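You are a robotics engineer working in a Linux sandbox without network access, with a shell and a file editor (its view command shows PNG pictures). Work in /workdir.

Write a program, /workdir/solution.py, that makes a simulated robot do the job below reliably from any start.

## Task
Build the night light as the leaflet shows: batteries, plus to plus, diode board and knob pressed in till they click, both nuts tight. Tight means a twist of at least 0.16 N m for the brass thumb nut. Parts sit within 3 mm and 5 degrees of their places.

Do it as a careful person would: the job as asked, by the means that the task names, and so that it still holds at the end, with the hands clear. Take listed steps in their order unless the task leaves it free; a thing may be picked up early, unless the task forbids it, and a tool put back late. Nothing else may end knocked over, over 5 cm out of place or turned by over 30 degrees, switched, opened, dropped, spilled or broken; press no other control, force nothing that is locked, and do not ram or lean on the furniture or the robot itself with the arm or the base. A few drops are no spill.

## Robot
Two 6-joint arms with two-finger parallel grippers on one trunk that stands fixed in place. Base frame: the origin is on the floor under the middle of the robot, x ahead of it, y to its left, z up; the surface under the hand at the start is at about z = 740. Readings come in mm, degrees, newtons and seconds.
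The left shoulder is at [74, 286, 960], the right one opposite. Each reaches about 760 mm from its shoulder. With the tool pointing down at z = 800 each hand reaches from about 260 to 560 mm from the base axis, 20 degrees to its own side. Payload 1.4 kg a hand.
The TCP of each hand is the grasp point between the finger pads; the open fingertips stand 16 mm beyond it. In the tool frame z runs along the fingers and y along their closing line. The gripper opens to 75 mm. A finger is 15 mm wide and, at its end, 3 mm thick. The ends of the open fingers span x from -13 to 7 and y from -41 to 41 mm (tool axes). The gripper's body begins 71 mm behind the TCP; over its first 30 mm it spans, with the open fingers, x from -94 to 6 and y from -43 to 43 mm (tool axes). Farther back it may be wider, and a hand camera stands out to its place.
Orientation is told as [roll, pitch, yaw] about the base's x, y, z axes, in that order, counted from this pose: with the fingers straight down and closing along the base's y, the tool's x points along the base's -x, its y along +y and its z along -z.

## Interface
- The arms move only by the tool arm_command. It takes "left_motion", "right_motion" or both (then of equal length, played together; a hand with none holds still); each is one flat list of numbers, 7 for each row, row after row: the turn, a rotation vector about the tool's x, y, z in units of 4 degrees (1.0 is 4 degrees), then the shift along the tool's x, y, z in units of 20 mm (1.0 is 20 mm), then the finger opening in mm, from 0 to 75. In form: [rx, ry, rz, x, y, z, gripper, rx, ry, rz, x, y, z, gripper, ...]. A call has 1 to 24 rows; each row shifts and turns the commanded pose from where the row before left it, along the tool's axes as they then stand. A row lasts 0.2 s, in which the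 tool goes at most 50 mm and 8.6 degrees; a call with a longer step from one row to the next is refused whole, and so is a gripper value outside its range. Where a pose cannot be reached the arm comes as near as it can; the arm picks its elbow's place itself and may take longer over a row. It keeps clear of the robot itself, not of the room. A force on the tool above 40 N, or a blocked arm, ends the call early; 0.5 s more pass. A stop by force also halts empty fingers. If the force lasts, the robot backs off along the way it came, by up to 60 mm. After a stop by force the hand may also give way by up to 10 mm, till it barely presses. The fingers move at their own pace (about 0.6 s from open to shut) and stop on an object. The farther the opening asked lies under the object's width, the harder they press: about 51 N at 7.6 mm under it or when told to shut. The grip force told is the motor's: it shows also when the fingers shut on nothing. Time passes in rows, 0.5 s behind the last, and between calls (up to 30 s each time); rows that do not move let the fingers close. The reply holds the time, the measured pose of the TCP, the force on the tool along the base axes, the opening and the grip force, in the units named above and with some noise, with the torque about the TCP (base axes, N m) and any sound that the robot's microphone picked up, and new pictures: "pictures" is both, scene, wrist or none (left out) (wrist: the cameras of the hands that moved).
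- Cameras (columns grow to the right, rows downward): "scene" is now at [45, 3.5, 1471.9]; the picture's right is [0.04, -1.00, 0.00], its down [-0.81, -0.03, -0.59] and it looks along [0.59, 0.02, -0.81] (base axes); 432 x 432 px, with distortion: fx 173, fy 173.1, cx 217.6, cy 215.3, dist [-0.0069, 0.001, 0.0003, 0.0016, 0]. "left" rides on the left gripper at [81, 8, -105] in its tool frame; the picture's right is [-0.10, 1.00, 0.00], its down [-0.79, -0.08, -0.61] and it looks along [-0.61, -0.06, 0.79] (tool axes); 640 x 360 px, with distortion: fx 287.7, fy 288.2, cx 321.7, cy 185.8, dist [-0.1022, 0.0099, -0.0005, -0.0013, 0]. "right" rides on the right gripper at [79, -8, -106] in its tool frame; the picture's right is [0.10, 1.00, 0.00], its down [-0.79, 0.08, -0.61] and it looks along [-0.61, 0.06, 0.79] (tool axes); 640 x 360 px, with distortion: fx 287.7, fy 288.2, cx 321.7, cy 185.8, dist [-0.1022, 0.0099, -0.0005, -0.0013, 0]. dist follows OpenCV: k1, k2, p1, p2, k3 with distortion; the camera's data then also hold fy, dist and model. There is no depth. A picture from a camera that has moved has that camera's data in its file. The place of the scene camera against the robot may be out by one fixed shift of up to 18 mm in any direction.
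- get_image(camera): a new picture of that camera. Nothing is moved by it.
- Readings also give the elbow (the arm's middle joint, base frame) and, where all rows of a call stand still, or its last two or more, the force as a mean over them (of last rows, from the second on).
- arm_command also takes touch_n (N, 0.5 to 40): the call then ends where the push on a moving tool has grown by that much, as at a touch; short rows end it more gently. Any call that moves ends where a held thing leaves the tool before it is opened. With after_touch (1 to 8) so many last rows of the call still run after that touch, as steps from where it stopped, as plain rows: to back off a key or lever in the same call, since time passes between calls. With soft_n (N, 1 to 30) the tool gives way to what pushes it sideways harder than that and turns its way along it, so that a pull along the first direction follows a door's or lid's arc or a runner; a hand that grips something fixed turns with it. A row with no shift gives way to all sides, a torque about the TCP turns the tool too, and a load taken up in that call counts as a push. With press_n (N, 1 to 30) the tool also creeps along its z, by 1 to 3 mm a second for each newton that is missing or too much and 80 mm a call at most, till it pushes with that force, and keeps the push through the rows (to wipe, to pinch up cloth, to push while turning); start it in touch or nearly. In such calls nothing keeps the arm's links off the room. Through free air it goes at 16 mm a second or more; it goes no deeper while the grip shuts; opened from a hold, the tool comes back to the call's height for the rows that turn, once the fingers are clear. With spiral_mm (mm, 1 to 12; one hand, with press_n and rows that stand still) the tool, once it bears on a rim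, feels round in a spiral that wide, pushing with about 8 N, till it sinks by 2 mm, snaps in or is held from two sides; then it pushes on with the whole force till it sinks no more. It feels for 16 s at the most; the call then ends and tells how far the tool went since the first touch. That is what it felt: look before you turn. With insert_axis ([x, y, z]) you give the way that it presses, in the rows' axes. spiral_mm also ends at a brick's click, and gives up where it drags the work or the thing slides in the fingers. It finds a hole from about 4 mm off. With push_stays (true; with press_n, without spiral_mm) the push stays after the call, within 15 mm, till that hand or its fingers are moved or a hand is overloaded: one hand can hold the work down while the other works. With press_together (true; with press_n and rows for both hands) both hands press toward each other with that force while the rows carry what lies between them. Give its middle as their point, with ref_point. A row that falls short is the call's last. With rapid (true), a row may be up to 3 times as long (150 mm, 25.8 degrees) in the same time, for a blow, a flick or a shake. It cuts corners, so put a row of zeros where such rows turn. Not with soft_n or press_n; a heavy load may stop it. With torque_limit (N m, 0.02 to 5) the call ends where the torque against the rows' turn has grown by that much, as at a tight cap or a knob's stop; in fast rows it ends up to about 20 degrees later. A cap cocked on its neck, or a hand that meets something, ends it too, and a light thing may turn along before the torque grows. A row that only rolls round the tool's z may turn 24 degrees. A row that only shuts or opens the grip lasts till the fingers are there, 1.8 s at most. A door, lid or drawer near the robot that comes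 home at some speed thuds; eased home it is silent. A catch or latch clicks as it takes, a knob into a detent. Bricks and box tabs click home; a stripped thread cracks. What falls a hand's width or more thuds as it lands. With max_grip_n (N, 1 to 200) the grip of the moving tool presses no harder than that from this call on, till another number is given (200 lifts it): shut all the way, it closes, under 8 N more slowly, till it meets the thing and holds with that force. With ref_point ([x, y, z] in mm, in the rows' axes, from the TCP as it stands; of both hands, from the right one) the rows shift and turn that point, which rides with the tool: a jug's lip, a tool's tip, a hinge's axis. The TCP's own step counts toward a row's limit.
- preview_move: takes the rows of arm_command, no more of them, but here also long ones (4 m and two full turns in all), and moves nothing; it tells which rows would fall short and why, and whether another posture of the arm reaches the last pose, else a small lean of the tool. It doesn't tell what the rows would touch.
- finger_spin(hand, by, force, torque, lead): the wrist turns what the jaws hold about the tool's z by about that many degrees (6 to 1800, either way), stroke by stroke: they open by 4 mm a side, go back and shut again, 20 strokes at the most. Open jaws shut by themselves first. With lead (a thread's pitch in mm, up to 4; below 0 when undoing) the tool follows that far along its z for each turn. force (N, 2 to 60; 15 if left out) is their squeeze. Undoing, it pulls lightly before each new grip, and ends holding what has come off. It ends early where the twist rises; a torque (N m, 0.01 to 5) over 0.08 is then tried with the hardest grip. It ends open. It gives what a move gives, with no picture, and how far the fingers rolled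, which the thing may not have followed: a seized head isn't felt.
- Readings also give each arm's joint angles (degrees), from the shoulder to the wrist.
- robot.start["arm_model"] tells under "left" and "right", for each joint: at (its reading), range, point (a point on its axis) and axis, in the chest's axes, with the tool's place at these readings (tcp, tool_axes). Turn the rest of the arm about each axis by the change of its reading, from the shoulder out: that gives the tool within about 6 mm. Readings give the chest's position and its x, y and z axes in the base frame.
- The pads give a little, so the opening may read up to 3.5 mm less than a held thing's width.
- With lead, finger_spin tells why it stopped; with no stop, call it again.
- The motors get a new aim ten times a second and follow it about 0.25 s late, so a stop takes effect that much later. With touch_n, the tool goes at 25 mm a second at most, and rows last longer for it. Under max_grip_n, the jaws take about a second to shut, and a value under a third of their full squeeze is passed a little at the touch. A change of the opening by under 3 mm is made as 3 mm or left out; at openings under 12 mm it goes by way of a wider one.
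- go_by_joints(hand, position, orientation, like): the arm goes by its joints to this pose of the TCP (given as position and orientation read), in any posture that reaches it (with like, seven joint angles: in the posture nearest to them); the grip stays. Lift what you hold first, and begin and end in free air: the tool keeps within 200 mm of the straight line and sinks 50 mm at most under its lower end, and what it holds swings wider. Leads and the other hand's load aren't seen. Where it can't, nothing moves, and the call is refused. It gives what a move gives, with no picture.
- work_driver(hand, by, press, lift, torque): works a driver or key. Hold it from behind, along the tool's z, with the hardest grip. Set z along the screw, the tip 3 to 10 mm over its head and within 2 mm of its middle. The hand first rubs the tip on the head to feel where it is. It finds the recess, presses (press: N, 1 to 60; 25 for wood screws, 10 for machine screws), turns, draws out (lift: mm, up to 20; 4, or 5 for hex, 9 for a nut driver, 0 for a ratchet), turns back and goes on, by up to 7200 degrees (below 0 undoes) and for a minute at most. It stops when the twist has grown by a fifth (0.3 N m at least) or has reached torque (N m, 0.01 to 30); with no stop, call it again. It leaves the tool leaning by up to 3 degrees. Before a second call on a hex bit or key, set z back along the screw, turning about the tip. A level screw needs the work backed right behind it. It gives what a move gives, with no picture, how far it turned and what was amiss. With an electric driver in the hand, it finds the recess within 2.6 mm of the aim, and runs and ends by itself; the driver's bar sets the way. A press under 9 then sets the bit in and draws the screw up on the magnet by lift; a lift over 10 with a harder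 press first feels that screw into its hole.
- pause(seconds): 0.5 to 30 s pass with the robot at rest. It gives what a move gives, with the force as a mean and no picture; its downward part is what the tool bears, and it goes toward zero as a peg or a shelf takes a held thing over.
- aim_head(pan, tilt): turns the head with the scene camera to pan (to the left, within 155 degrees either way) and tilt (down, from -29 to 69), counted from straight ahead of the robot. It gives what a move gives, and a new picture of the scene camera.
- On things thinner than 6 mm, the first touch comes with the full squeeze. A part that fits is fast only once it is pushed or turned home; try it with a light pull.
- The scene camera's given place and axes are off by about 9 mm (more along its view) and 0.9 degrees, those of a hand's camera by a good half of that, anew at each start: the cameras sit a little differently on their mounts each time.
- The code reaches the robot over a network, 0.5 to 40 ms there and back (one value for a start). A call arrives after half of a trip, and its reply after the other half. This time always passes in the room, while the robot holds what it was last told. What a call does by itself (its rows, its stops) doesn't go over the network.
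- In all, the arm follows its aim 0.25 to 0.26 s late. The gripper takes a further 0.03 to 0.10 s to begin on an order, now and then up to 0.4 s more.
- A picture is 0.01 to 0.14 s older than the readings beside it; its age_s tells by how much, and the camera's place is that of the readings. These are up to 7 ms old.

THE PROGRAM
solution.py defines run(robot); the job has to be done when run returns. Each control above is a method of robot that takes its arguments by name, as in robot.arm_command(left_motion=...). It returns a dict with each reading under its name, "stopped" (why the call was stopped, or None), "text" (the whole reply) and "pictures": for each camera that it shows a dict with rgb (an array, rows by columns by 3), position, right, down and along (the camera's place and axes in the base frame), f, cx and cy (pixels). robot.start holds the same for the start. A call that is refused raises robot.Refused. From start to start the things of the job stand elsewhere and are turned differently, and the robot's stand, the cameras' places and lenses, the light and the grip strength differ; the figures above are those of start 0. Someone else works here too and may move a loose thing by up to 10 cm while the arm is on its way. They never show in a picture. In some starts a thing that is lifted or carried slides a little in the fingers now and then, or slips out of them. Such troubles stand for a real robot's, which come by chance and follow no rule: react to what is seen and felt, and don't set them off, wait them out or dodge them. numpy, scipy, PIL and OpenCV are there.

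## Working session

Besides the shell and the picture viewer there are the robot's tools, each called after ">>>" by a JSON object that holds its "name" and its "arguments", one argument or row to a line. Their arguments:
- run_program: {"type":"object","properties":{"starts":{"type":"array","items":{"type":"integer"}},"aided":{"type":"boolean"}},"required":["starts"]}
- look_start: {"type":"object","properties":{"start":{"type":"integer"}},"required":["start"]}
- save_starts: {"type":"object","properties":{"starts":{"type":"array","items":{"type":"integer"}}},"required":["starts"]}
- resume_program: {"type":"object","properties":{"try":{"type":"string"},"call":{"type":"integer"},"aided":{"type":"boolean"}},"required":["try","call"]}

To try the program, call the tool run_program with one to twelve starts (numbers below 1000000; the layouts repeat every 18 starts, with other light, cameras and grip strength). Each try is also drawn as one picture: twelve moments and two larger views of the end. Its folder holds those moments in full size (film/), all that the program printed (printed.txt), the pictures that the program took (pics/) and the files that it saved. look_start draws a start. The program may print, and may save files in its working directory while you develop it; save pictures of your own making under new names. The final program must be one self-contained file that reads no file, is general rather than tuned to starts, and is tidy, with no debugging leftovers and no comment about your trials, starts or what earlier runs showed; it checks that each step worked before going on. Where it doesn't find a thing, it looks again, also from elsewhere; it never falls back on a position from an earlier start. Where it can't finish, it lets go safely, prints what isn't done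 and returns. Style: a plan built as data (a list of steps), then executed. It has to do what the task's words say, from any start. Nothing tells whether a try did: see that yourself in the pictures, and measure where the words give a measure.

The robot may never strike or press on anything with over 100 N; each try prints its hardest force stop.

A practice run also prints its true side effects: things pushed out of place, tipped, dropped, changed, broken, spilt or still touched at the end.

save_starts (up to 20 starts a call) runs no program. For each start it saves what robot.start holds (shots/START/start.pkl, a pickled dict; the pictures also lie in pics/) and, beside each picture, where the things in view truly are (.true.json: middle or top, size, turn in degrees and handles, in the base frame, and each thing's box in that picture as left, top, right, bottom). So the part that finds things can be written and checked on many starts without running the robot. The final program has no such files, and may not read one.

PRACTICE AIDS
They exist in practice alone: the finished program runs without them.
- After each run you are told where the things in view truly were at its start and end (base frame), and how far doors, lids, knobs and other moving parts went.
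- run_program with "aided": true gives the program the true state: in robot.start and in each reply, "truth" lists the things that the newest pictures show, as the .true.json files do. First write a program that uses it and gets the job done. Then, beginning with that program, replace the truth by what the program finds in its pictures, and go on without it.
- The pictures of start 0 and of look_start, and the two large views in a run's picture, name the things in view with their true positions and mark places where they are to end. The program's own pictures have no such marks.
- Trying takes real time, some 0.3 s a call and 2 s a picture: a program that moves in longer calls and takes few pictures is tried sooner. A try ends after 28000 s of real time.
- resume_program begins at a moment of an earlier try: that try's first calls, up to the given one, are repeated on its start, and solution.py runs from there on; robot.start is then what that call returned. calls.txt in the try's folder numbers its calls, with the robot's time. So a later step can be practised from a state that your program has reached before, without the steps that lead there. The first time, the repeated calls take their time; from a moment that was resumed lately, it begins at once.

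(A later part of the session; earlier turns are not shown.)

```bash
cd /workdir; cat src/m5_arm.py src/m6_planner.py
```

```text
# -------------------------------------------------------------------- arms

class Arm(ArmModel):
    """Drives one arm in joint space, making up for its calibration errors and its friction."""

    def __init__(self, robot, belief, side):
        super().__init__(belief, side, robot.start, robot.start["pictures"][side])
        self.robot, self.reply = robot, robot.start
        self.command, self.grip, self.load, self.taken = self.motors.copy(), 75.0, None, None
        self.droop = np.array([0.0, -0.3, 0.25, -0.2, 0.0, 0.0])
        self.friction = np.array([0.35, 1.3, 0.9, 1.1, 1.15, 0.95])
        self.kick = np.array([self.friction * 1.5] * 2)
        self.heard, self.parked, self.grasp, self.way_out = "", False, None, UP

    def anchor(self):
        """Sets the robot's commanded pose anew, since it creeps off the sum of the rows. For free air only."""
        with contextlib.suppress(self.robot.Refused):
            self.reply = self.robot.go_by_joints(hand=self.side, like=list(self.reply[self.side + "_joint angles"]),
                                                 **pose_reading(chain(self.sign, self.command)[0]))
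            self.take_reading(self.reply)

    def motors_for(self, joints):
        return joints - self.bias(joints - self.errors[self.OFFSET])

    def room(self, T, sink=10.0, elbow=0.0):
        """Degrees left to a joint limit, the stand or a least elbow angle, at tool poses of any leading shape."""
        motors = self.joints_for(T) - self.bias(self.motors)
        return np.fmin(joint_room(motors), np.fmin(stand_gap(self.sign, motors, sink) / 2, motors[..., 2] - elbow))

    def links(self, joints):
        """Points along the arm from its elbow to its fingers, for true joint angles."""
        tool, points, _ = self.chain(joints)
        return np.concatenate([np.linspace(a, b, 6) for a, b in itertools.pairwise([*points[2:5], tool[:3, 3]])])

    def play(self, commands, grip=None, picture=False, **options):
        """Sends joint commands as rows; one row each, unless the step is too long for one."""
        self.grip = self.grip if grip is None else float(np.clip(grip, 0, 75))
        rows, last, longest = [], self.command, 3 if options.get("rapid") else 1
        for command in np.clip(commands, JOINT_LOW - (5, 8, 12, 1.7, 5, 1.7), JOINT_HIGH + (5, 4, 5, 1.7, 5, 1.7)):
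            for count in itertools.count(1):
                poses = chain(self.sign, np.linspace(last, command, count + 1))[0]
                steps = np.array([to_twist(inverse(a) @ b) for a, b in zip(poses, poses[1:])])
                if (np.linalg.norm(steps.reshape(-1, 2, 3), axis=2) < np.array([48, 8.4]) * longest).all():
                    break
            rows += [[*(step[3:] / 4), *(step[:3] / 20), self.grip] for step in steps]
            last = command
        for first in range(0, len(rows), 24):
            motion = [float(v) for row in rows[first:first + 24] for v in row]
            shot = "wrist" if picture and first + 24 >= len(rows) else "none"
            self.reply = self.robot.arm_command(**{self.side + "_motion": motion}, pictures=shot, **options)
            self.heard += self.reply["text"]
            if self.reply["stopped"] or "out of reach" in self.reply["text"]:
                self.take_reading(self.reply)
                self.command = last = self.motors.copy()
                if self.reply["stopped"] or abs(np.array(rows)[:, :6]).max() > 1e-3:
                    raise Trouble(f"the {self.side} arm has stopped short: {self.reply['stopped'] or 'out of reach'}")
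        self.command = last
        self.take_reading(self.reply, self.command - self.droop)

    def follow(self, path, extra=0, learn=True, **options):
        """Follows true joint angles, leading each joint by its friction. Extra is added to the commands."""
        targets = np.array([self.motors_for(q) for q in path])
        commands, last, way = [], self.motors - self.BACKLASH * self.lag, np.zeros(6)
        run = np.zeros(6)
        for target in targets:
            step = target - last
            moving = abs(step) > 0.06
            run = np.where(moving, np.where(step * way > 0, run, 0) + abs(step), run)
            way, last = np.where(moving, np.sign(step), way), np.where(moving, target, last)
            held = np.where(way == 0, self.motors, target + self.BACKLASH * way)
            commands.append(held + self.droop + self.friction * way)
        if self.load and self.load.kind in STAGES:
            extra = np.array([self.bearing(q, self.chain(q)[0][:3, 3], (0, 0, BASE_WEIGHT)) for q in path])
        commands = np.array(commands) + extra
        self.play([*commands, commands[-1]], **options)
        if learn:
            miss = np.where(run > 0.4, np.clip(held - self.motors, -0.8, 0.8), 0)
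            self.droop += 0.5 * miss
            self.friction += 0.15 * miss * way

    def reaching(self, T):
        """True joint angles for tool poses that have to be within reach."""
        joints = self.joints_for(T)
        if joint_room(joints - self.bias(self.motors)).min() < -1.5:
            raise Trouble(f"the {self.side} arm does not reach that far")
        return joints

    def straight(self, goal, step=10.0):
        """True joint angles along a straight line of the tool."""
        start = self.pose
        twist = to_twist(inverse(start) @ goal)
        count = int(max(np.linalg.norm(twist[:3]), np.linalg.norm(twist[3:]) * 4) / step) + 1
        return self.reaching(np.array([start @ from_twist(twist * (k + 1) / count) for k in range(count)]))

    def glide(self, goal, step=10.0, **options):
        self.follow(self.straight(goal, step), **options)

    def back_out(self):
        """Draws the hand out of whatever it is in."""
        goals = [shifted(self.pose, self.way_out * distance) for distance in (50, 30, 15)]
        goals, self.way_out = [goal for goal in goals if self.room(goal) > 0], UP
        if self.pose[2, 3] < TABLE_Z + 170:
            self.follow(self.straight(goals[0], 7) if goals else [self.joints - (0, 3, 0, 0, 0, 0)], learn=False)

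    def resting(self):
        """The command under which the joints stay where they are without any strain."""
        return self.motors + self.droop

    def nudge(self, change, **options):
        """Moves joints by fractions of a degree with one short pulse, and learns how hard that has to be."""
        way = np.sign(change) * (abs(change) > 0.035)
        size, index = np.minimum(abs(change), 0.6), ((way > 0).astype(int), np.arange(6))
        rest, before = self.resting(), self.motors
        self.play([rest + way * (self.kick[index] + 1.8 * size), rest], rapid=True, **options)
        self.kick[index] += abs(way) * 1.3 * np.clip(size - way * (self.motors - before), -0.3, 0.25)
        self.kick = np.clip(self.kick, 0.7 * self.friction, 2.6 * self.friction)

    def correction(self, points, targets, joints):
        """The change of some joints that takes points of the tool to targets, and the miss that would be left."""
        _, origins, axes = self.chain(self.joints)
        J = RAD * np.cross(axes, points[:, None] - origins).transpose(0, 2, 1) * np.isin(np.arange(6), joints)
        rise = float(1 in joints)
        A = np.r_[J[:, :2].reshape(-1, 6), rise * J[:, 2].mean(0)[None]]
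        wanted = np.r_[(targets - points)[:, :2].ravel(), rise * (targets - points)[:, 2].mean()]
        change = np.linalg.solve(A.T @ A + np.diag([1e-3, 1e-3, 1e-3, 0.02, 0.02, 0.05]), A.T @ wanted)
        return change, np.linalg.norm(J[:, :2, 3:] @ change[3:], axis=1).max()

    def set_grip(self, opening, **options):
        self.play([self.command] * 2, grip=opening, **options)

    def shut(self, force):
        """Shuts the fingers with at most so much force, and waits for them."""
        self.play([self.resting()] * 2, grip=0, max_grip_n=force)
        for _ in range(4):
            before = self.opening
            self.set_grip(0)
            if abs(before - self.opening) < 0.5 and self.reply[self.side + "_grip_force"] > min(force / 2, 20):
                break

    def holds(self):
        """Whether the shut fingers stand as far apart as the last grasp should leave them."""
        return abs(self.opening - self.grasp.width + 1) < min(3 + abs(self.grasp.lean) / 5, self.opening + 1)

    def bearing(self, joints, point, force):
        """What to add to the joint commands for the tool to press with a force at a point."""
        _, origins, axes = self.chain(joints)
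        return (axes * np.cross(point - origins, force)).sum(1) / 1000 / STIFFNESS


# ---------------------------------------------------------------- planning

TIP = np.array([1.5, 0.0, 16.3])
RELAY_COST = 7.0
# How far the pane board is drawn when a pane stands beyond the reach of an upright hand.
DRAW = np.array([-40.0, 0.0, 0.0])
STEADY_ELBOW = 33.0
# How far each finger may stand off a part on the way in, and what a narrow gap costs.
GAPS = np.array([(8, 0), (5, 1), (3.2, 3)])


def wall_kind(front, corners):
    """The space in which the leaflet may stand: behind a front line, except round the corners of things."""
    steps = [(corners[abs(corners[:, 1] - y) < 130, 0].max(initial=front), (y - 50, y + 50)) for y in range(-700, 701, 100)]
    return Kind("leaflet", [], [box((x + back, 1100), ys, (0, top)) for x, ys in steps for back, top in ((25, 60), (60, 400))])


def hand_spheres(opening):
    """Centres and radii of spheres that cover the hand, in the tool's frame."""
    spheres = []
    for z, back, thick in ((14.8, -3, 3), (9, -8, 4.2), (1, -15, 5.5), (-10, -25, 7.5), (-22, -36, 11), (-36, -50, 17)):
        radius = thick / 2
        for x in np.linspace(7 - radius, back + radius * 0.4, int((7 - back) / (thick + 1)) + 2):
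            spheres += [(x, way * (opening / 2 + radius), z, radius) for way in (1, -1)]
    wide = max(50, opening / 2 + 28) - 17
    spheres += [(x, y, -66, 19) for x in (-82, -58, -34, -10) for y in np.linspace(-wide, wide, 5)]
    spheres += [(x, y, z, 8) for x in (-90, -1) for y in np.linspace(-42, 42, 7) for z in (-58, -76)]
    spheres += [(-44, 0, z, 32) for z in (-100, -130)] + [(-44, 0, -180, 52), (80, 0, -107, 28), (30, 0, -118, 14)]
    return np.array(spheres)


def load_spheres(solids, in_tool, pitch=12):
    """Spheres that cover the boxes of a held part, in the tool's frame."""
    spheres = []
    for low, high in solids:
        radius = min(high - low) / 2
        ticks = [np.linspace(a + radius, b - radius, int((b - a - 2 * radius) / pitch + 0.99) + 1) for a, b in zip(low, high)]
        spheres += [(*moved(in_tool, p), radius) for p in itertools.product(*ticks)]
    return np.array(spheres)


def clearance(tools, spheres, things, table=True):
    """For each tool pose, the least gap between the spheres and the things or the table."""
    tools = np.reshape(tools, (-1, 4, 4))
    centres = spheres[:, :3] @ tools[:, :3, :3].transpose(0, 2, 1) + tools[:, None, :3, 3]
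    gaps = centres[..., 2] - TABLE_Z if table else np.full(centres.shape[:2], 99.0)
    for thing in things:
        if thing.known:
            local = moved(inverse(thing.pose), centres)
            solids = thing.kind.solids
            near = np.maximum(thing.kind.low - local, local - thing.kind.high).max(-1) < spheres[:, 3] + 30
            outside = np.maximum(solids[:, 0] - local[near][:, None], local[near][:, None] - solids[:, 1])
            gap = np.linalg.norm(np.maximum(outside, 0), axis=-1) + np.minimum(outside.max(-1), 0)
            gaps[near] = np.minimum(gaps[near], gap.min(-1, initial=99))
    return np.minimum((gaps - spheres[:, 3]).min(1), 30)


def between(start, goal, step=1.0):
    """Joint angles from one posture to another, about 30 mm or 7 degrees times step apart."""
    count = int((abs(goal - start) / (3.5, 4, 5, 6, 7, 7.5)).max() / step) + 1
    return np.linspace(start, goal, count + 1)[1:]


def raised(sign, joints, height, back=0):
    """A posture with the tool so much higher and farther back; it is drawn back more and tipped outward if need be."""
    tool = chain(sign, joints)[0]
    outward = unit((tool[:3, 3] - shoulder(sign)) * (1, 1, 0))
    for effort in range(12):
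        T = shifted(tool, (0, 0, height) - outward * (back + 8 * effort))
        T[:3, :3] = pose(turn=np.cross(outward, (0, 0, 2.5 * effort)))[:3, :3] @ T[:3, :3]
        q = joints_for(sign, T)
        if joint_room(q) > 4:
            return q
    return joints


def lifts(sign, joints):
    """Postures over a posture, each with about its distance: raised, drawn back, or swung up about the shoulder."""
    ways = ((30, 0), (70, 0), (120, 0), (180, 0), (120, 70), (160, 130))
    swung = [(9 * angle, joints - (0, angle, 0, 0, 0, 0)) for angle in (7, 13, 20)]
    return ([(0, joints)] + [(sum(way), raised(sign, joints, *way)) for way in ways]
            + [(height, q) for height, q in swung if q[1] > JOINT_LOW[1]])


def route(arm, goal, things):
    """A path of true joint angles to the goal that keeps the hand and its load clear."""
    spheres = hand_spheres(max(arm.opening, arm.grip))
    if arm.load:
        spheres = np.r_[spheres, load_spheres(arm.load.kind.solids, arm.load.local)]
        things = [thing for thing in things if arm.load not in (thing, thing.holder)]
    start = arm.joints
    ends = arm.chain(np.array([start, goal]))[0]
    end_gaps = clearance(ends, spheres, things)

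    def spare(a, b):
        """By how much a leg exceeds the gap wanted, which grows with the distance from both ends."""
        path = between(a, b, 0.5)
        tools = arm.chain(path)[0]
        wanted = np.minimum(end_gaps - 2 + 0.2 * np.linalg.norm(tools[:, None, :3, 3] - ends[:, :3, 3], axis=2), 25).min(1)
        gaps, stand = clearance(tools, spheres, things), stand_gap(arm.sign, path - arm.bias(arm.motors), 8)
        return min((gaps - wanted).min(), 7 * (gaps - np.minimum(wanted, 0)).min(), 5 * stand.min())
    ups, downs = ([(height, q, spare(end, q)) for height, q in lifts(arm.sign, end)] for end in (start, goal))
    best, corners = -15, None
    for (_, a, leaving), (_, b, arriving) in sorted(itertools.product(ups, downs), key=lambda pair: pair[0][0] + pair[1][0]):
        if best < min(leaving, arriving, 0) and (least := min(leaving, arriving, spare(a, b))) > best:
            best, corners = least, [start, a, b, goal]
    if not corners:
        raise Trouble(f"there is no free way for the {arm.side} arm")
    legs = [(a, b) for a, b in itertools.pairwise(corners) if abs(a - b).max() > 0.01] or [(start, goal)]
    return np.concatenate([between(a, b, 0.8 if arm.load else 1.0) for a, b in legs])


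class Grasp:
    """A pose of the tool in a part's frame, with the part's width between the pads.

    The part is drawn out upward, or along the fingers if slanted. Only exact grasps serve to seat it.
    """

    def __init__(self, tip, yaw, tilt, width, cost=0.0, lean=0.0, exact=True, slanted=False):
        lifted = np.add(tip, (0, 0, 5.4 * abs(np.sin(tilt * RAD))))
        self.square = at(*lifted, yaw) @ DOWN @ ry(tilt) @ pose(-TIP)
        self.tool = at(*lifted, yaw) @ rx(lean) @ DOWN @ ry(tilt) @ pose(-TIP)
        self.away = -self.tool[:3, 2] if slanted else UP
        self.width, self.exact, self.lean = width, exact, lean
        self.cost = cost + abs(tilt) / 12 + (tilt / 30) ** 2 + abs(lean) / 2

    def bearing(self, point):
        """The angle from the fingers' direction at which the hand's camera sees a point of the part."""
        x, _, z = moved(inverse(self.tool), point) - (80, 0, -105)
        return np.arctan2(-x, z) / RAD


@functools.cache
def grasps_for(kind, fine=False):
    """The ways in which a kind of part may be taken; for round parts in tight corners there are finer steps."""
    sides, tilts = (0, 180), (0, -10, 10, -20, 20, -30, 30, -40, 40)
    if kind in STAGES:
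        return [Grasp((x, 0, SLATE_TOP + 1), yaw, tilt, 58, abs(x) / 10) for x in (0, -15, 15) for yaw in sides for tilt in tilts]
    if kind in LAYERS:
        grasps = [Grasp((x, 0, 2), yaw, tilt, 58, abs(x) / 40)
                  for x in (0, -40, 40, -55, 55, -70, 70, -85, 85, -100, 100) for yaw in sides for tilt in tilts]
        for grasp in grasps:
            bearing = min((grasp.bearing((x, 0, LAYER)) for x in (-POST_X, POST_X)), key=lambda angle: abs(angle - 28))
            grasp.exact = 9 < bearing < 51 and abs(grasp.tool[0, 3]) < 95
            grasp.cost += 2.5 * (bearing > 35)
            if kind is TOP:
                # The plate hides the base, but for the end that the camera sees beyond it.
                grasp.cost += 0.4 * max(11 - min(grasp.bearing((x, 0, -45)) for x in (-125, 125)), 0)
        grasps += [Grasp((x, 0, 2), yaw, tilt, 58, 2 + abs(x) / 20, lean, exact=False)
                   for x in (0, -50, 50) for yaw in sides for tilt in tilts[:5] for lean in (-9, 9)]
        if kind is not TOP:
            grasps += [Grasp((x, y, 2), yaw, tilt, 25, 4 + abs(y) / 10, exact=False, slanted=True)
                       for x in (-104.5, 104.5) for y in (0, -12, 12) for yaw in (-90, 90) for tilt in tilts + (-50, 50)]
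        return grasps
    if kind is DIODE:
        return [Grasp((x, 0, 2.5), yaw, tilt, 42, abs(x) / 10, exact=abs(x) < 20)
                for x in (0, -12, 12, -35, 35) for yaw in sides for tilt in tilts]
    if kind is BATTERY:
        return ([Grasp((x, 0, -3.5), yaw, tilt, 14, abs(x) / 20 + (abs(x) == 15), exact=abs(x) < 18)
                 for x in (0, -13, 13, -15, 15, -20, 20) for yaw in sides for tilt in tilts]
                + [Grasp((0, 0, -4), yaw, tilt, 50, 1, exact=False) for yaw in (-90, 90) for tilt in tilts])
    if kind in (NUT, KNOB):
        width, steepest = (23.5, 0) if kind is NUT else (20, 20)
        ways = (range(0, 360, 6), range(-42, 43, 3), (0, -9, 9, -18, 18)) if fine else (range(0, 360, 15), tilts, (0,))
        return [Grasp((0, 0, 2.5 + abs(lean) / 4), yaw, tilt, width, 0, lean, abs(tilt) <= steepest and not lean, abs(tilt) > 15)
                for yaw, tilt, lean in itertools.product(*ways)]
    grasps = [Grasp((x, 0, 0.72 * kind.high[2] - 3), yaw, tilt, 4, abs(x) / 10) for x in (0, -8, 8) for yaw in sides for tilt in tilts]
    for grasp in grasps:
        grasp.cost += 0.5 * max(10 - min(grasp.bearing((x, 0, 18)) for x in (-46, 46)), 0)
    return grasps + [Grasp((0, 0, kind.high[2] - 15), yaw, tilt, 4, lean=lean, exact=False)
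                     for yaw in sides for tilt in tilts[:5] for lean in (-5, 5, -9, 9, -13, 13, -18, 18)]


def approach(grasps, distance, placing=False):
    """For each grasp, the tool's pose in the part's frame at a distance along its way in."""
    tools = np.array([grasp.square if placing else grasp.tool for grasp in grasps])
    return shifted(tools, distance * np.array([grasp.away for grasp in grasps]))


def reach_costs(arm, poses, grasps, placing, lift=28, seating=False):
    """For each pose of a part and each grasp, the cost of being near the arm's limits; infinite beyond them."""
    low, high = (np.reshape(poses, (-1, 1, 4, 4)) @ approach(grasps, distance, placing) for distance in (0, lift))
    room = np.minimum(arm.room(low, 50, STEADY_ELBOW) if seating else arm.room(low, 20 if placing else 10), arm.room(high))
    return np.where(room > 3, 0.3 * np.maximum(14 - room, 0), np.inf)


def nut_tool(place, yaws, height=0.0):
    """Tool poses that hold a nut at a height over its place, for places and yaws of any leading shape."""
    return place @ hinge((0, 0, height + 4.5), 2, np.asarray(yaws, float)) @ DOWN @ pose(-TIP)


def sweeps(arm, places, things=()):
    """For each place of a nut, the yaw from which the arm can turn it on, and by how many degrees."""
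    yaws = np.arange(0, 360, 10)
    tools = nut_tool(places[:, None], yaws)
    free = arm.room(tools, 25, STEADY_ELBOW - 3) > 8
    if things:
        free &= clearance(tools, hand_spheres(44), things).reshape(free.shape) > 3
    run, runs = np.zeros(len(places)), []
    for column in np.tile(free, 2).T:
        run = (run + 1) * column
        runs.append(run)
    return np.argmax(runs, 0) * 10.0, np.clip(np.max(runs, 0) - 1, 0, 22) * 10


def finger_room(part_pose, grasps, placing, gap, things, distances):
    """For each grasp, how far the hand stays from things at some distances along its way in, with a gap at each pad."""
    tools = part_pose @ np.stack([approach(grasps, distance, placing) for distance in distances], 1)
    openings, spare = np.minimum([grasp.width + 2 * gap for grasp in grasps], 75), np.zeros(len(grasps))
    for opening in set(openings):
        spare[openings == opening] = clearance(tools[openings == opening], hand_spheres(opening), things).reshape(-1, len(distances)).min(1)
    return spare


def crowding(part_pose, grasps, placing, gap, things):
    """For each grasp, the cost of the open hand being near things on its way in; infinite if it hits them."""
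    spare = finger_room(part_pose, grasps, placing, gap, things, (2.5, 14, 28))
    return np.where(spare < -3, np.inf, np.maximum(3 - spare, 0) + 6 * np.maximum(0.5 - spare, 0))


class Move:
    """One carry: who takes a part how, how wide the fingers open for it, and where it goes."""

    def __init__(self, arm, grasp, gap, goal, cost, final=True):
        self.arm, self.grasp, self.gap, self.goal, self.cost, self.final = arm, grasp, gap, goal, cost, final

    def likeness(self, grasp):
        """A cost for taking the part in much the same way again."""
        return 4.0 * np.exp(-(to_twist(inverse(self.grasp.tool) @ grasp.tool) ** 2).sum() / 25 ** 2)


class Planner:
    """Finds the carry that takes a part to one of its goals, or to a spot from which it can get there."""

    def __init__(self, arms, part, things, failures=()):
        self.arms, self.part = arms, part
        self.others = [thing for thing in things if thing is not part]
        self.around, self.failures = things if part.kind in STAGES else self.others, failures
        self.rate(grasps_for(part.kind))
        if part.kind.spins == 2 and self.taking.min() > 6:
            self.rate(grasps_for(part.kind, fine=True))
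            self.rate(grasps_for(part.kind) + [self.grasps[g] for g in self.taking.min(0).argsort()[:40]])

    def rate(self, grasps):
        """Works out the costs by arm and grasp of taking the part, and how wide the fingers open for each grasp."""
        part, self.grasps = self.part, grasps
        self.own, self.gaps = np.array([grasp.cost for grasp in grasps]), np.zeros(len(grasps))
        self.taking = np.array([reach_costs(arm, part.pose, grasps, False)[0] for arm in self.arms]) + self.own
        usable = np.flatnonzero(np.isfinite(self.taking).any(0))
        for chunk in np.array_split(usable, len(usable) // 500 + 1) if len(usable) else []:
            some = [grasps[g] for g in chunk]
            costs = [crowding(part.pose, some, False, gap, self.around) + extra for gap, extra in GAPS]
            shutting = np.clip(0.8 - finger_room(part.pose, some, False, 1, self.around, (0,)), 0, 1.5)
            self.taking[:, chunk] += np.min(costs, 0) + 6 * shutting
            self.gaps[chunk] = GAPS[np.argmin(costs, 0), 0]
        for failure in self.failures:
            self.taking[self.arms.index(failure.arm), usable] += [failure.likeness(grasps[g]) for g in usable]

    def reach(self, poses, lift=28, exact=False):
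        """Costs by arm, pose and grasp of holding the part there."""
        usable = np.flatnonzero([grasp.exact or not exact for grasp in self.grasps])
        costs = np.full((len(self.arms), len(poses), len(self.grasps)), np.inf)
        for arm, table in zip(self.arms, costs):
            table[:, usable] = reach_costs(arm, poses, [self.grasps[g] for g in usable], True, lift, exact)
        return costs

    def estimate(self, goals, lift=28):
        """For each goal, roughly the cost of getting the part there, be it in one carry or in two."""
        costs = self.reach(goals, lift, True) + self.turning(goals)
        later = min(self.taking.min(), 30)
        if self.part.kind in PANES:
            later = np.array([reach_costs(arm, shifted(self.part.pose, DRAW), self.grasps, False)[0] for arm in self.arms])
        return (costs + np.minimum(self.taking, self.own + RELAY_COST + later)[:, None]).min((0, 2))

    def turning(self, goals):
        """Costs by arm and goal of the strokes that a nut needs there."""
        if self.part.kind is not NUT:
            return 0
        spans = np.array([sweeps(arm, goals)[1] for arm in self.arms])[..., None]
        return np.where(spans >= 90, 1200 / np.maximum(spans, 1) - 5, np.inf)

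    def placing(self, goals, lift):
        """Costs by arm, goal and grasp, with the clearance at the goals."""
        costs = self.reach(goals, lift, True) + self.turning(goals)
        for n, goal in enumerate(goals):
            usable = np.flatnonzero(np.isfinite(costs[:, n]).any(0))
            if len(usable):
                costs[:, n, usable] += crowding(goal, [self.grasps[g] for g in usable], True, 2, self.others)
        return costs

    def move(self, costs, goals, final):
        a, n, g = np.unravel_index(costs.argmin(), costs.shape)
        return Move(self.arms[a], self.grasps[g], self.gaps[g], goals[n], costs[a, n, g], final)

    def plan(self, goals, lift, spots):
        """Spots is called for the poses in which the part could be laid down on the way."""
        placing = self.placing(goals, lift)
        best = self.move(self.taking[:, None] + placing, goals, True)
        if self.part.kind in PANES:
            if not np.isfinite(best.cost):
                best = self.move(self.taking[:, None], shifted(self.part.pose, DRAW)[None], False)
        elif best.cost > RELAY_COST:
            spots = spots()
            reach = self.reach(spots)
            first = self.taking[:, None] + reach
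            second = np.minimum((reach + self.own + placing.min(1)[:, None]).min((0, 2)), 60)
            rest = second + np.linalg.norm(spots[:, :3, 3] - (self.part.position + goals[0][:3, 3]) / 2, axis=1) / 200 + RELAY_COST
            for n in (first.min((0, 2)) + rest).argsort()[:200]:
                if not first[:, n].min() + rest[n] < best.cost:
                    break
                costs, cheapest = np.full_like(first[:, :1], np.inf), first[:, n].min(0).argsort()[:8]
                costs[:, 0, cheapest] = first[:, n, cheapest] + crowding(spots[n], [self.grasps[g] for g in cheapest], True, 5, self.others)
                best = min(best, self.move(costs + rest[n], spots[n:n + 1], False), key=lambda move: move.cost)
        if not np.isfinite(best.cost):
            raise Trouble(f"no arm can take the {self.part.name} to its place")
        return best
```

```bash
cd /workdir; cat src/m8_job.py
```

```text
# --------------------------------------------------------------- the bench

ON_TABLE = np.array([1, 1, 0.03, 0.01, 0.01, 0.5])
# Where the left hand looks over the table from: x, y, yaw and opening. The right one mirrors it.
OUTLOOKS = [(230, 430, 25, 75), (400, 480, 90, 32), (400, 400, 10, 8), (460, 300, 90, 8),
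            (460, 300, -90, 8), (380, 110, -90, 8), (380, 120, -15, 8), (230, 130, -20, 8)]


class Bench:
    """The robot, what it believes about the things on the table, and its basic skills."""

    def __init__(self, robot):
        self.robot, self.belief = robot, Belief()
        self.arms = [Arm(robot, self.belief, side) for side in ("left", "right")]
        kinds = (BASE, *BOARDS, TOP, WALNUT_FRAME, WHITE_FRAME, *PANES, DIODE, BATTERY, BATTERY, NUT, NUT, KNOB)
        self.things = [Thing(self.belief, kind) for kind in kinds]
        self.base, self.board = self.all_of(BASE, PANE_BOARD)
        self.wall, self.table = Thing(self.belief, wall_kind(0, np.zeros((0, 2)))), None
        self.obstacles = [*self.things, self.wall]
        self.fitted, self.homes, self.tried = set(), {}, {thing: [] for thing in self.things}
        self.drawn = np.zeros(3)

    def all_of(self, *kinds):
        return [thing for thing in self.things if thing.kind in kinds]

    def others(self, part):
        return [thing for thing in self.obstacles if thing is not part]

    def partner(self, arm):
        return self.arms[arm is self.arms[0]]

    def loose(self):
        """The things that still lie about."""
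        return [thing for thing in self.things if thing.holder in (None, self.board)]

    # ---- looking

    def view(self, arm):
        if not arm.reply.get("pictures", {}).get(arm.side):
            arm.reply["pictures"] = self.robot.get_image(camera=arm.side)["pictures"]
        return View(arm, arm.reply["pictures"][arm.side], self.things)

    def search(self, wanted, outlooks):
        """Looks for things from some outlooks, each a free arm with a tool pose and an opening."""
        search = Search(self.belief, self.things)
        for arm, T, opening in outlooks:
            if not arm.load and arm.room(T) > 0:
                self.travel(arm, T, grip=opening, picture=True)
                view = self.view(arm)
                if opening > 28:
                    view.track(Hand(arm))
                    view.draw_mask()
                search.add(view)
        search.find_all(wanted, self.arms)

    def overviews(self, aside):
        """Outlooks over the whole table, or others near them."""
        return [(arm, at(x - 20 * aside, arm.sign * (y - 35 * aside), 950 - 10 * aside, arm.sign * (yaw + 20 * aside)) @ DOWN, opening)
                for arm in self.arms for x, y, yaw, opening in OUTLOOKS]

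    def close_views(self, thing):
        """Outlooks on the place where a thing was last."""
        target, outlooks = np.r_[thing.position[:2], TABLE_Z], []
        for arm in sorted(self.arms, key=lambda arm: np.linalg.norm(target - shoulder(arm.sign))):
            poses = [] if arm.load or len(outlooks) > 2 else [self.gaze(arm, target, 290, turn) for turn in (-75, -25, 25, 75)]
            outlooks += [(arm, T, 8) for T in poses if T is not None]
        return outlooks

    def locate(self, wanted):
        """Looks for those of the things that are not known: first where they were, then everywhere."""
        for aside in (None, 0, 1):
            missing = [thing for thing in wanted if not thing.known]
            if missing and aside is not None:
                self.search(missing, self.overviews(aside))
            elif len(missing) == 1 and missing[0].position.any():
                self.search(missing, self.close_views(missing[0]))

    def measure_table(self):
        """The table is taken to end where the things on it end; the leaflet stands behind them."""
        corners = np.concatenate([moved(thing.pose, thing.kind.corners) for thing in self.loose() if thing.known])[:, :2]
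        self.table = self.table or (np.maximum(corners.min(0), (STAND_FRONT + 10, -np.inf)), corners.max(0))
        self.wall.kind = wall_kind(self.table[1][0], corners)
        self.wall.put(at(z=TABLE_Z), np.zeros(6))

    def look_at_part(self, arm, part):
        """Updates a part that is about to be taken. The pane board guides the hand to its panes and to what they hide."""
        view, before = self.view(arm), part.position
        panes = [pane for pane in self.all_of(*PANES) if pane.holder is self.board]
        screened = part.kind.spins is not None and any(
            hidden(before[None] + 7 * UP, arm.camera[:3, 3], pane.pose, pane.kind.solids, 10).any() for pane in panes)
        if screened or part in panes:
            if view.track(self.board, ON_TABLE * 6) is False:
                raise Trouble("the pane board is not where it was", self.board)
            seen = view.track(part, None if screened else (0.2, 4, 0.2, 2, 0.1, 0.5), part.pose, 0.45, not screened)
        else:
            seen = view.track(part, (8, 8, 2, 3, 3, 5))
        if not seen and not screened:
            raise Trouble(f"the {part.name} is not where it was", part)
        if np.linalg.norm(before - part.position) > 15:
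            raise Trouble(f"the {part.name} has been moved")

    def look_at_base(self, arm):
        """Updates the base and the part in the hand."""
        if self.view(arm).track(self.base, ON_TABLE * 8) is False:
            raise Trouble("the base is not where it was", self.base)
        if arm.load:
            self.look_at_load(arm)

    def look_at_load(self, arm, first=False):
        """Updates the part in a hand, which may have slid between the pads."""
        view, part, tip = self.view(arm), arm.load, arm.pose @ pose(TIP)
        if part.kind in PANES:
            # Seen edge on, a pane would not betray a slip, so its pose is worked out afresh each time.
            part.put(arm.pose @ arm.taken, (0.8, 0.25, 0.8, 0.5, 1, 0.5), arm, tip)
            view.track(part, least=0.4)
        elif view.track(part, sliding(part), tip, 0.4, not first) is False:
            raise Trouble(f"the {part.name} does not sit in the hand as it should")
        if not arm.holds():
            raise Trouble(f"the {part.name} has left the hand")

    def look_from_side(self, arm):
        """A hand's own camera hardly sees its load slide along the line of sight, so the other hand's camera has a look."""
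        other, part, tip = self.partner(arm), arm.load, pose(TIP)
        post = self.side_post(arm)
        if post is None:
            return
        self.go(other, post)
        arm.play([arm.command], picture=True)
        own, side = self.view(arm), self.view(other)
        side.things = [*self.things, Hand(arm)]
        with self.belief.supposing():
            part.put(arm.pose @ arm.taken, sliding(part) * (1, 0.7, 1, 0.3, 0.7, 0.3), arm, arm.pose @ tip)
            seen = all(view.track(thing, least=least) for view, thing, least in (
                (own, self.base, 0.55), (side, self.base, 0.55), (side, part, 0.6), (own, part, 0.4)))
            slide = to_twist(inverse(tip) @ part.local @ inverse(arm.taken) @ tip) * (1, 0, 1, 0, 1, 0)
        note(f"    side {seen} slide {slide} before", to_twist(inverse(tip) @ part.local @ inverse(arm.taken) @ tip))  # dbg
        if seen:
            arm.taken = tip @ from_twist(slide) @ inverse(tip) @ arm.taken
            part.put(arm.pose @ arm.taken, (0.5, 0.35, 0.5, 0.6, 0.6, 0.6), arm, arm.pose @ tip)
            own.track(part, least=0.4)
        self.park(other)

    # ---- moving

    def travel(self, arm, goal, **options):
        """Goes to a tool pose through free air, with the other hand out of the way."""
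        if not self.partner(arm).parked:
            self.park(self.partner(arm))
        if arm.room(goal) < 0:
            raise Trouble(f"the {arm.side} arm does not reach that far")
        self.go(arm, goal, **options)

    def go(self, arm, goal, grip=None, **options):
        """The fingers take their new opening on the way, so they first have to be clear of what they stand round."""
        arm.parked = False
        if grip is not None:
            if min(clearance(arm.pose, hand_spheres(opening), self.obstacles)[0] for opening in np.linspace(arm.opening, grip, 4)) < 8:
                arm.back_out()
            arm.grip = grip
        arm.anchor()
        arm.follow(route(arm, arm.joints_for(goal), [*self.obstacles, Hand(self.partner(arm))]), **options)

    def park(self, arm):
        self.go(arm, at(270, arm.sign * 420, 950, arm.sign * 30) @ DOWN)
        arm.parked = True

    def side_post(self, arm):
        """The pose of the other hand from which its camera best sees the part in this one, and the base, or None."""
        other, part, hand = self.partner(arm), arm.load, Hand(arm)
        view = View(other, self.robot.start["pictures"][other.side], [*self.things, hand])
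        spheres, sight, best = hand_spheres(other.opening), unit(part.position - arm.camera[:3, 3]), (0, None)
        for heading, dip, distance, swing, lean in itertools.product(range(0, 360, 15), (27, 42), (230, 290), (-60, 0, 60), (0, 25)):
            ray, T = (rz(heading) @ ry(dip))[:3, 0], rz(heading) @ ry(-lean) @ rz(swing) @ DOWN
            T = shifted(T, part.position - ray * distance - (T @ other.eye)[:3, 3])
            screened = (T @ other.eye)[0, 3] < STAND_FRONT + 10
            if other.load or screened or other.room(T) < 6 or clearance(T, spheres, [*self.obstacles, hand])[0] < 25:
                continue
            joints, beside = other.joints_for(T), np.linalg.norm((moved(T, spheres[:, :3]) - arm.pose[:3, 3])[:, :2], axis=1)
            if (beside - spheres[:, 3]).min() > 110 and np.linalg.norm(other.links(joints)[:, None] - arm.links(arm.joints), axis=2).min() > 140:
                with self.belief.supposing():
                    other.motors = other.motors_for(joints)
                    worth = view.prominence(part) * view.prominence(self.base) ** 0.3
                worth *= np.linalg.norm(np.cross(ray, sight)) * (0.3 + abs(ray @ arm.pose[:3, 1]))
                best = max(best, (worth, T), key=lambda post: post[0])
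        note(f"    post {best[0]}", best[0] and to_twist(best[1] @ DOWN))  # dbg
        return best[1]

    def gaze(self, arm, target, distance, turn=0):
        """A tool pose from which the camera sees a point from about so far, or None."""
        outward = target - shoulder(arm.sign)
        heading = np.arctan2(outward[1], outward[0]) / RAD
        for lean, swing in itertools.product((0, 12, 24, 36), (0, 25, -25)):
            T = rz(heading) @ ry(-lean) @ rz(turn + swing) @ DOWN
            T = shifted(T, target - moved(T @ arm.eye, unit((0, -0.3, 1)) * distance))
            if arm.room(T) > 5 and clearance(T, hand_spheres(75), self.obstacles)[0] > 20:
                return T
        return None

    def spots(self, part):
        """Poses in which a part could be laid down with room around it."""
        kind, others = part.kind, [thing for thing in self.others(part) if thing.holder is not part]
        low, high = self.table[0] + (0 if part is self.base else 12), self.table[1]
        spots = np.array([at(x, y, TABLE_Z - kind.low[2], yaw) for x in np.arange(low[0] + kind.high[1] + 1, 540, 25)
                          for y in range(-450, 451, 25) for yaw in range(0, 360, 60 if kind.spins == 2 else 30)])
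        corners = kind.corners @ spots[:, :2, :3].transpose(0, 2, 1) + spots[:, None, :2, 3]
        spots = spots[((corners > low) & (corners < high)).all((1, 2))]
        spheres = load_spheres(kind.solids[:1] if part is self.base else kind.solids, np.eye(4), 25)
        gaps = clearance(spots, spheres, others, table=False)
        spots = spots[gaps >= np.clip(np.sort(gaps)[-40:].min(initial=18), 9, 18)]
        if part.kind in LAYERS:
            board = self.all_of(FRAME_BOARD)[0]
            rails = np.array([board.pose @ at(0, y, RAIL_TOP, yaw) for y in range(-90, 91, 10) for yaw in (0, 180)])
            spots = np.r_[spots, rails[clearance(rails, spheres, [t for t in others if t is not board], table=False) > 14]]
        return spots

    # ---- taking and leaving

    def steer(self, arm, points, targets, joints, tolerance, tries=8):
        """Nudges the wrist till points of the tool lie over their targets, both given as functions. Counts the nudges."""
        for count in range(tries + 1):
            change, miss = arm.correction(points(), targets(), joints)
            if miss < tolerance or count == tries:
                note(f"    steer {count} miss {miss:.2f} {change}")  # dbg
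                return count
            arm.nudge(change * (0, 0, 0, 1, 1, 1))

    def grip(self, part, move, force):
        """Goes to a part and shuts the fingers on it."""
        arm, grasp = move.arm, move.grasp

        def above(distance):
            return part.pose @ approach([grasp], distance)[0]

        def tips():
            return moved(arm.pose, [TIP])

        def on_course():
            return moved(above(distance_to(arm, part, grasp)), [TIP])
        opening, depth = min(grasp.width + 2 * move.gap, 75), part.kind.high[2] - moved(grasp.tool, TIP)[2]
        high = next((distance for distance in (max(depth + 20, 45), 45) if arm.room(above(distance)) > 3), 28)
        self.tried[part].append(move)
        self.homes.setdefault(part, part.pose)
        self.travel(arm, above(high), grip=max(opening, 45), picture=True)
        arm.way_out = part.pose[:3, :3] @ grasp.away
        self.look_at_part(arm, part)
        for _ in range(2):
            if np.linalg.norm(tips() - on_course()) > (5 if depth > 15 else 10):
                arm.glide(above(high))
        arm.glide(above(18), step=6, grip=opening, picture=True)
        self.look_at_part(arm, part)
        self.steer(arm, tips, on_course, (3, 4), 0.35 * move.gap, 3)
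        if abs((tips() - on_course()) @ arm.pose[:3, 1]) > move.gap + 1:
            raise Trouble(f"the fingers do not come round the {part.name}")
        for _ in range(3):
            if abs(distance_to(arm, part, grasp)) > 1.2:
                arm.glide(above(0), step=6)
        note("    grasp err", to_twist(inverse(above(0)) @ arm.pose))  # dbg
        if distance_to(arm, part, grasp) > 4.5:
            raise Trouble(f"the fingers do not get down to the {part.name}", part)
        arm.shut(force)
        arm.grasp = grasp
        if not arm.holds():
            raise Trouble(f"the fingers have not closed on the {part.name}", part)

    def take(self, part, move):
        """Grips a part and lifts it."""
        arm = move.arm
        self.grip(part, move, 200)
        slotted, low = part.holder is self.board, arm.pose
        self.attach(arm, part, move.grasp)
        arm.glide(shifted(low, arm.way_out * 26), step=4 if slotted else 7, picture=True)
        arm.way_out = UP
        if slotted and self.view(arm).track(self.board, ON_TABLE * 3) is False:
            arm.glide(low, step=4)
            self.let_go(arm, part.pose, ON_TABLE, self.board)
            raise Trouble(f"the board has come up with the {part.name}", self.board)
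        self.look_at_load(arm, first=True)
        note("    in hand", to_twist(part.local @ move.grasp.square), arm.opening, arm.reply[arm.side + "_ft_force"])  # dbg

    def draw_board(self, pane, move):
        """Draws the board nearer by a pane. Lifted by a leaning hand, the pane would jam in its slot."""
        arm = move.arm
        self.grip(pane, move, 20)
        start, wanted = arm.pose, DRAW - self.drawn
        arm.glide(shifted(start, wanted), step=4, learn=False)
        lag = wanted - (arm.pose - start)[:3, 3]
        arm.glide(shifted(start, wanted + lag * (0.8, 0, 0)), step=4, learn=False)
        drawn = (arm.pose - start)[:3, 3] * (1, 0, 0)
        self.drawn += drawn
        self.board.put(shifted(self.board.pose, drawn), ON_TABLE * 3)
        arm.play([arm.resting()] * 2)
        arm.set_grip(24)
        arm.back_out()
        self.board.forget()
        self.locate([self.board])

    def attach(self, arm, part, grasp):
        """The pads centre the part and square it up; along the pads it stays as it lay."""
        tip = pose(TIP)
        slip = to_twist(inverse(arm.pose @ tip) @ part.pose @ grasp.tool @ tip)
        round_one = part.kind.spins == 2
        held = arm.pose @ tip @ from_twist(slip * (1, 0, 1, 0.3, 1, 0)) @ inverse(grasp.square @ tip)
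        sigma = (0.8, 0.35, 0.6) + ((0.5, 0.5, 0.1) if round_one else (1.2 + abs(grasp.lean) / 3, 1.2, 0.7))
        part.put(held, sigma, arm, arm.pose @ tip)
        arm.load, arm.taken = part, part.local

    def tool_for(self, arm, goal, height=0.0):
        return shifted(goal, UP * height) @ inverse(arm.load.local)

    def let_go(self, arm, place, sigma, holder=None, gap=4.0):
        """Opens the fingers and draws back from a part that now stands at the given place."""
        part, grasp = arm.load, arm.grasp
        arm.play([arm.resting()] * 2)
        arm.set_grip(grasp.width + 2 * gap)
        arm.load = None
        part.put(place, sigma, holder)
        away = place[:3, :3] @ grasp.away
        arm.glide(shifted(arm.pose, away * 26), step=7, picture=True)

    def lay_down(self, arm, goal):
        """Sets the held part down on the table."""
        part = arm.load
        self.travel(arm, self.tool_for(arm, goal, 22), picture=True)
        self.look_at_load(arm)
        arm.glide(self.tool_for(arm, goal, 6), step=6)
        arm.glide(self.tool_for(arm, goal, -4), step=4, learn=False)
        place = at(*part.position[:2], goal[2, 3], yaw_of(part.pose))
        self.let_go(arm, place, ON_TABLE * 2 + (0, 0, 0.3, 0, 0, 0), gap=6)
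        if not self.view(arm).track(part, ON_TABLE * 8):
            part.forget()
            self.locate([part])
        if not part.known:
            raise Trouble(f"the {part.name} does not lie where it was put")

    def put_aside(self, arm):
        """Lays the held part down nearby; a pane goes back into its holder."""
        part, grasp = arm.load, arm.grasp
        if part.kind in PANES:
            return self.lay_down(arm, self.homes[part])
        spots = self.spots(part)
        costs = reach_costs(arm, spots, [grasp], True)[:, 0] + np.linalg.norm(spots[:, :3, 3] - part.position, axis=1) / 100
        for n in costs.argsort():
            if np.isfinite(costs[n]) and crowding(spots[n], [grasp], True, 5, self.others(part))[0] < 1:
                return self.lay_down(arm, spots[n])
        raise Trouble(f"there is no room for the {part.name}")

    def free(self, arm):
        """After a mishap, gets a hand clear of what it touches and checks that it still has its load."""
        if arm.load and not arm.holds():
            arm.load.forget()
            arm.load = None
        if not arm.load and not arm.grip:
            arm.set_grip(arm.opening + 8)
        if not arm.parked:
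            arm.back_out()

    def planner(self, part):
        return Planner(self.arms, part, self.obstacles, self.tried[part])

    def carry(self, part, goals, lift=28):
        """Takes a part in a grip that serves one of the goals, by way of other spots if need be."""
        for _ in range(3):
            move = self.planner(part).plan(goals(), lift, lambda: self.spots(part))
            note(f"  {part.name}: {move.arm.side} cost {move.cost:.1f} final {move.final} gap {move.gap} tool {to_twist(move.grasp.tool @ DOWN)} goal {to_twist(move.goal)}")  # dbg
            if part.kind in PANES and not move.final:
                self.draw_board(part, move)
            else:
                self.take(part, move)
                if move.final:
                    return move
                self.lay_down(move.arm, move.goal)
            self.tried[part].pop()
        raise Trouble(f"the {part.name} cannot be brought within reach")

    def offset(self, part, place):
        """How far a part is from its place on the base, in the base's axes."""
        local = inverse(self.base.pose) @ part.pose
        return local[:3, 3] - place[:3, 3]


def sliding(part):
    """By about how much a part may slide in the fingers, at their tips and in the tool's axes."""
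    return np.array((3, 0.3, 4, 0, 0, 0) if part.kind.spins == 2 else (5, 0.5, 5, 2, 8, 2))


def distance_to(arm, part, grasp):
    """How far the fingertips still are from a grasp, along its way in."""
    return (moved(inverse(part.pose) @ arm.pose, TIP) - moved(grasp.tool, TIP)) @ grasp.away
```

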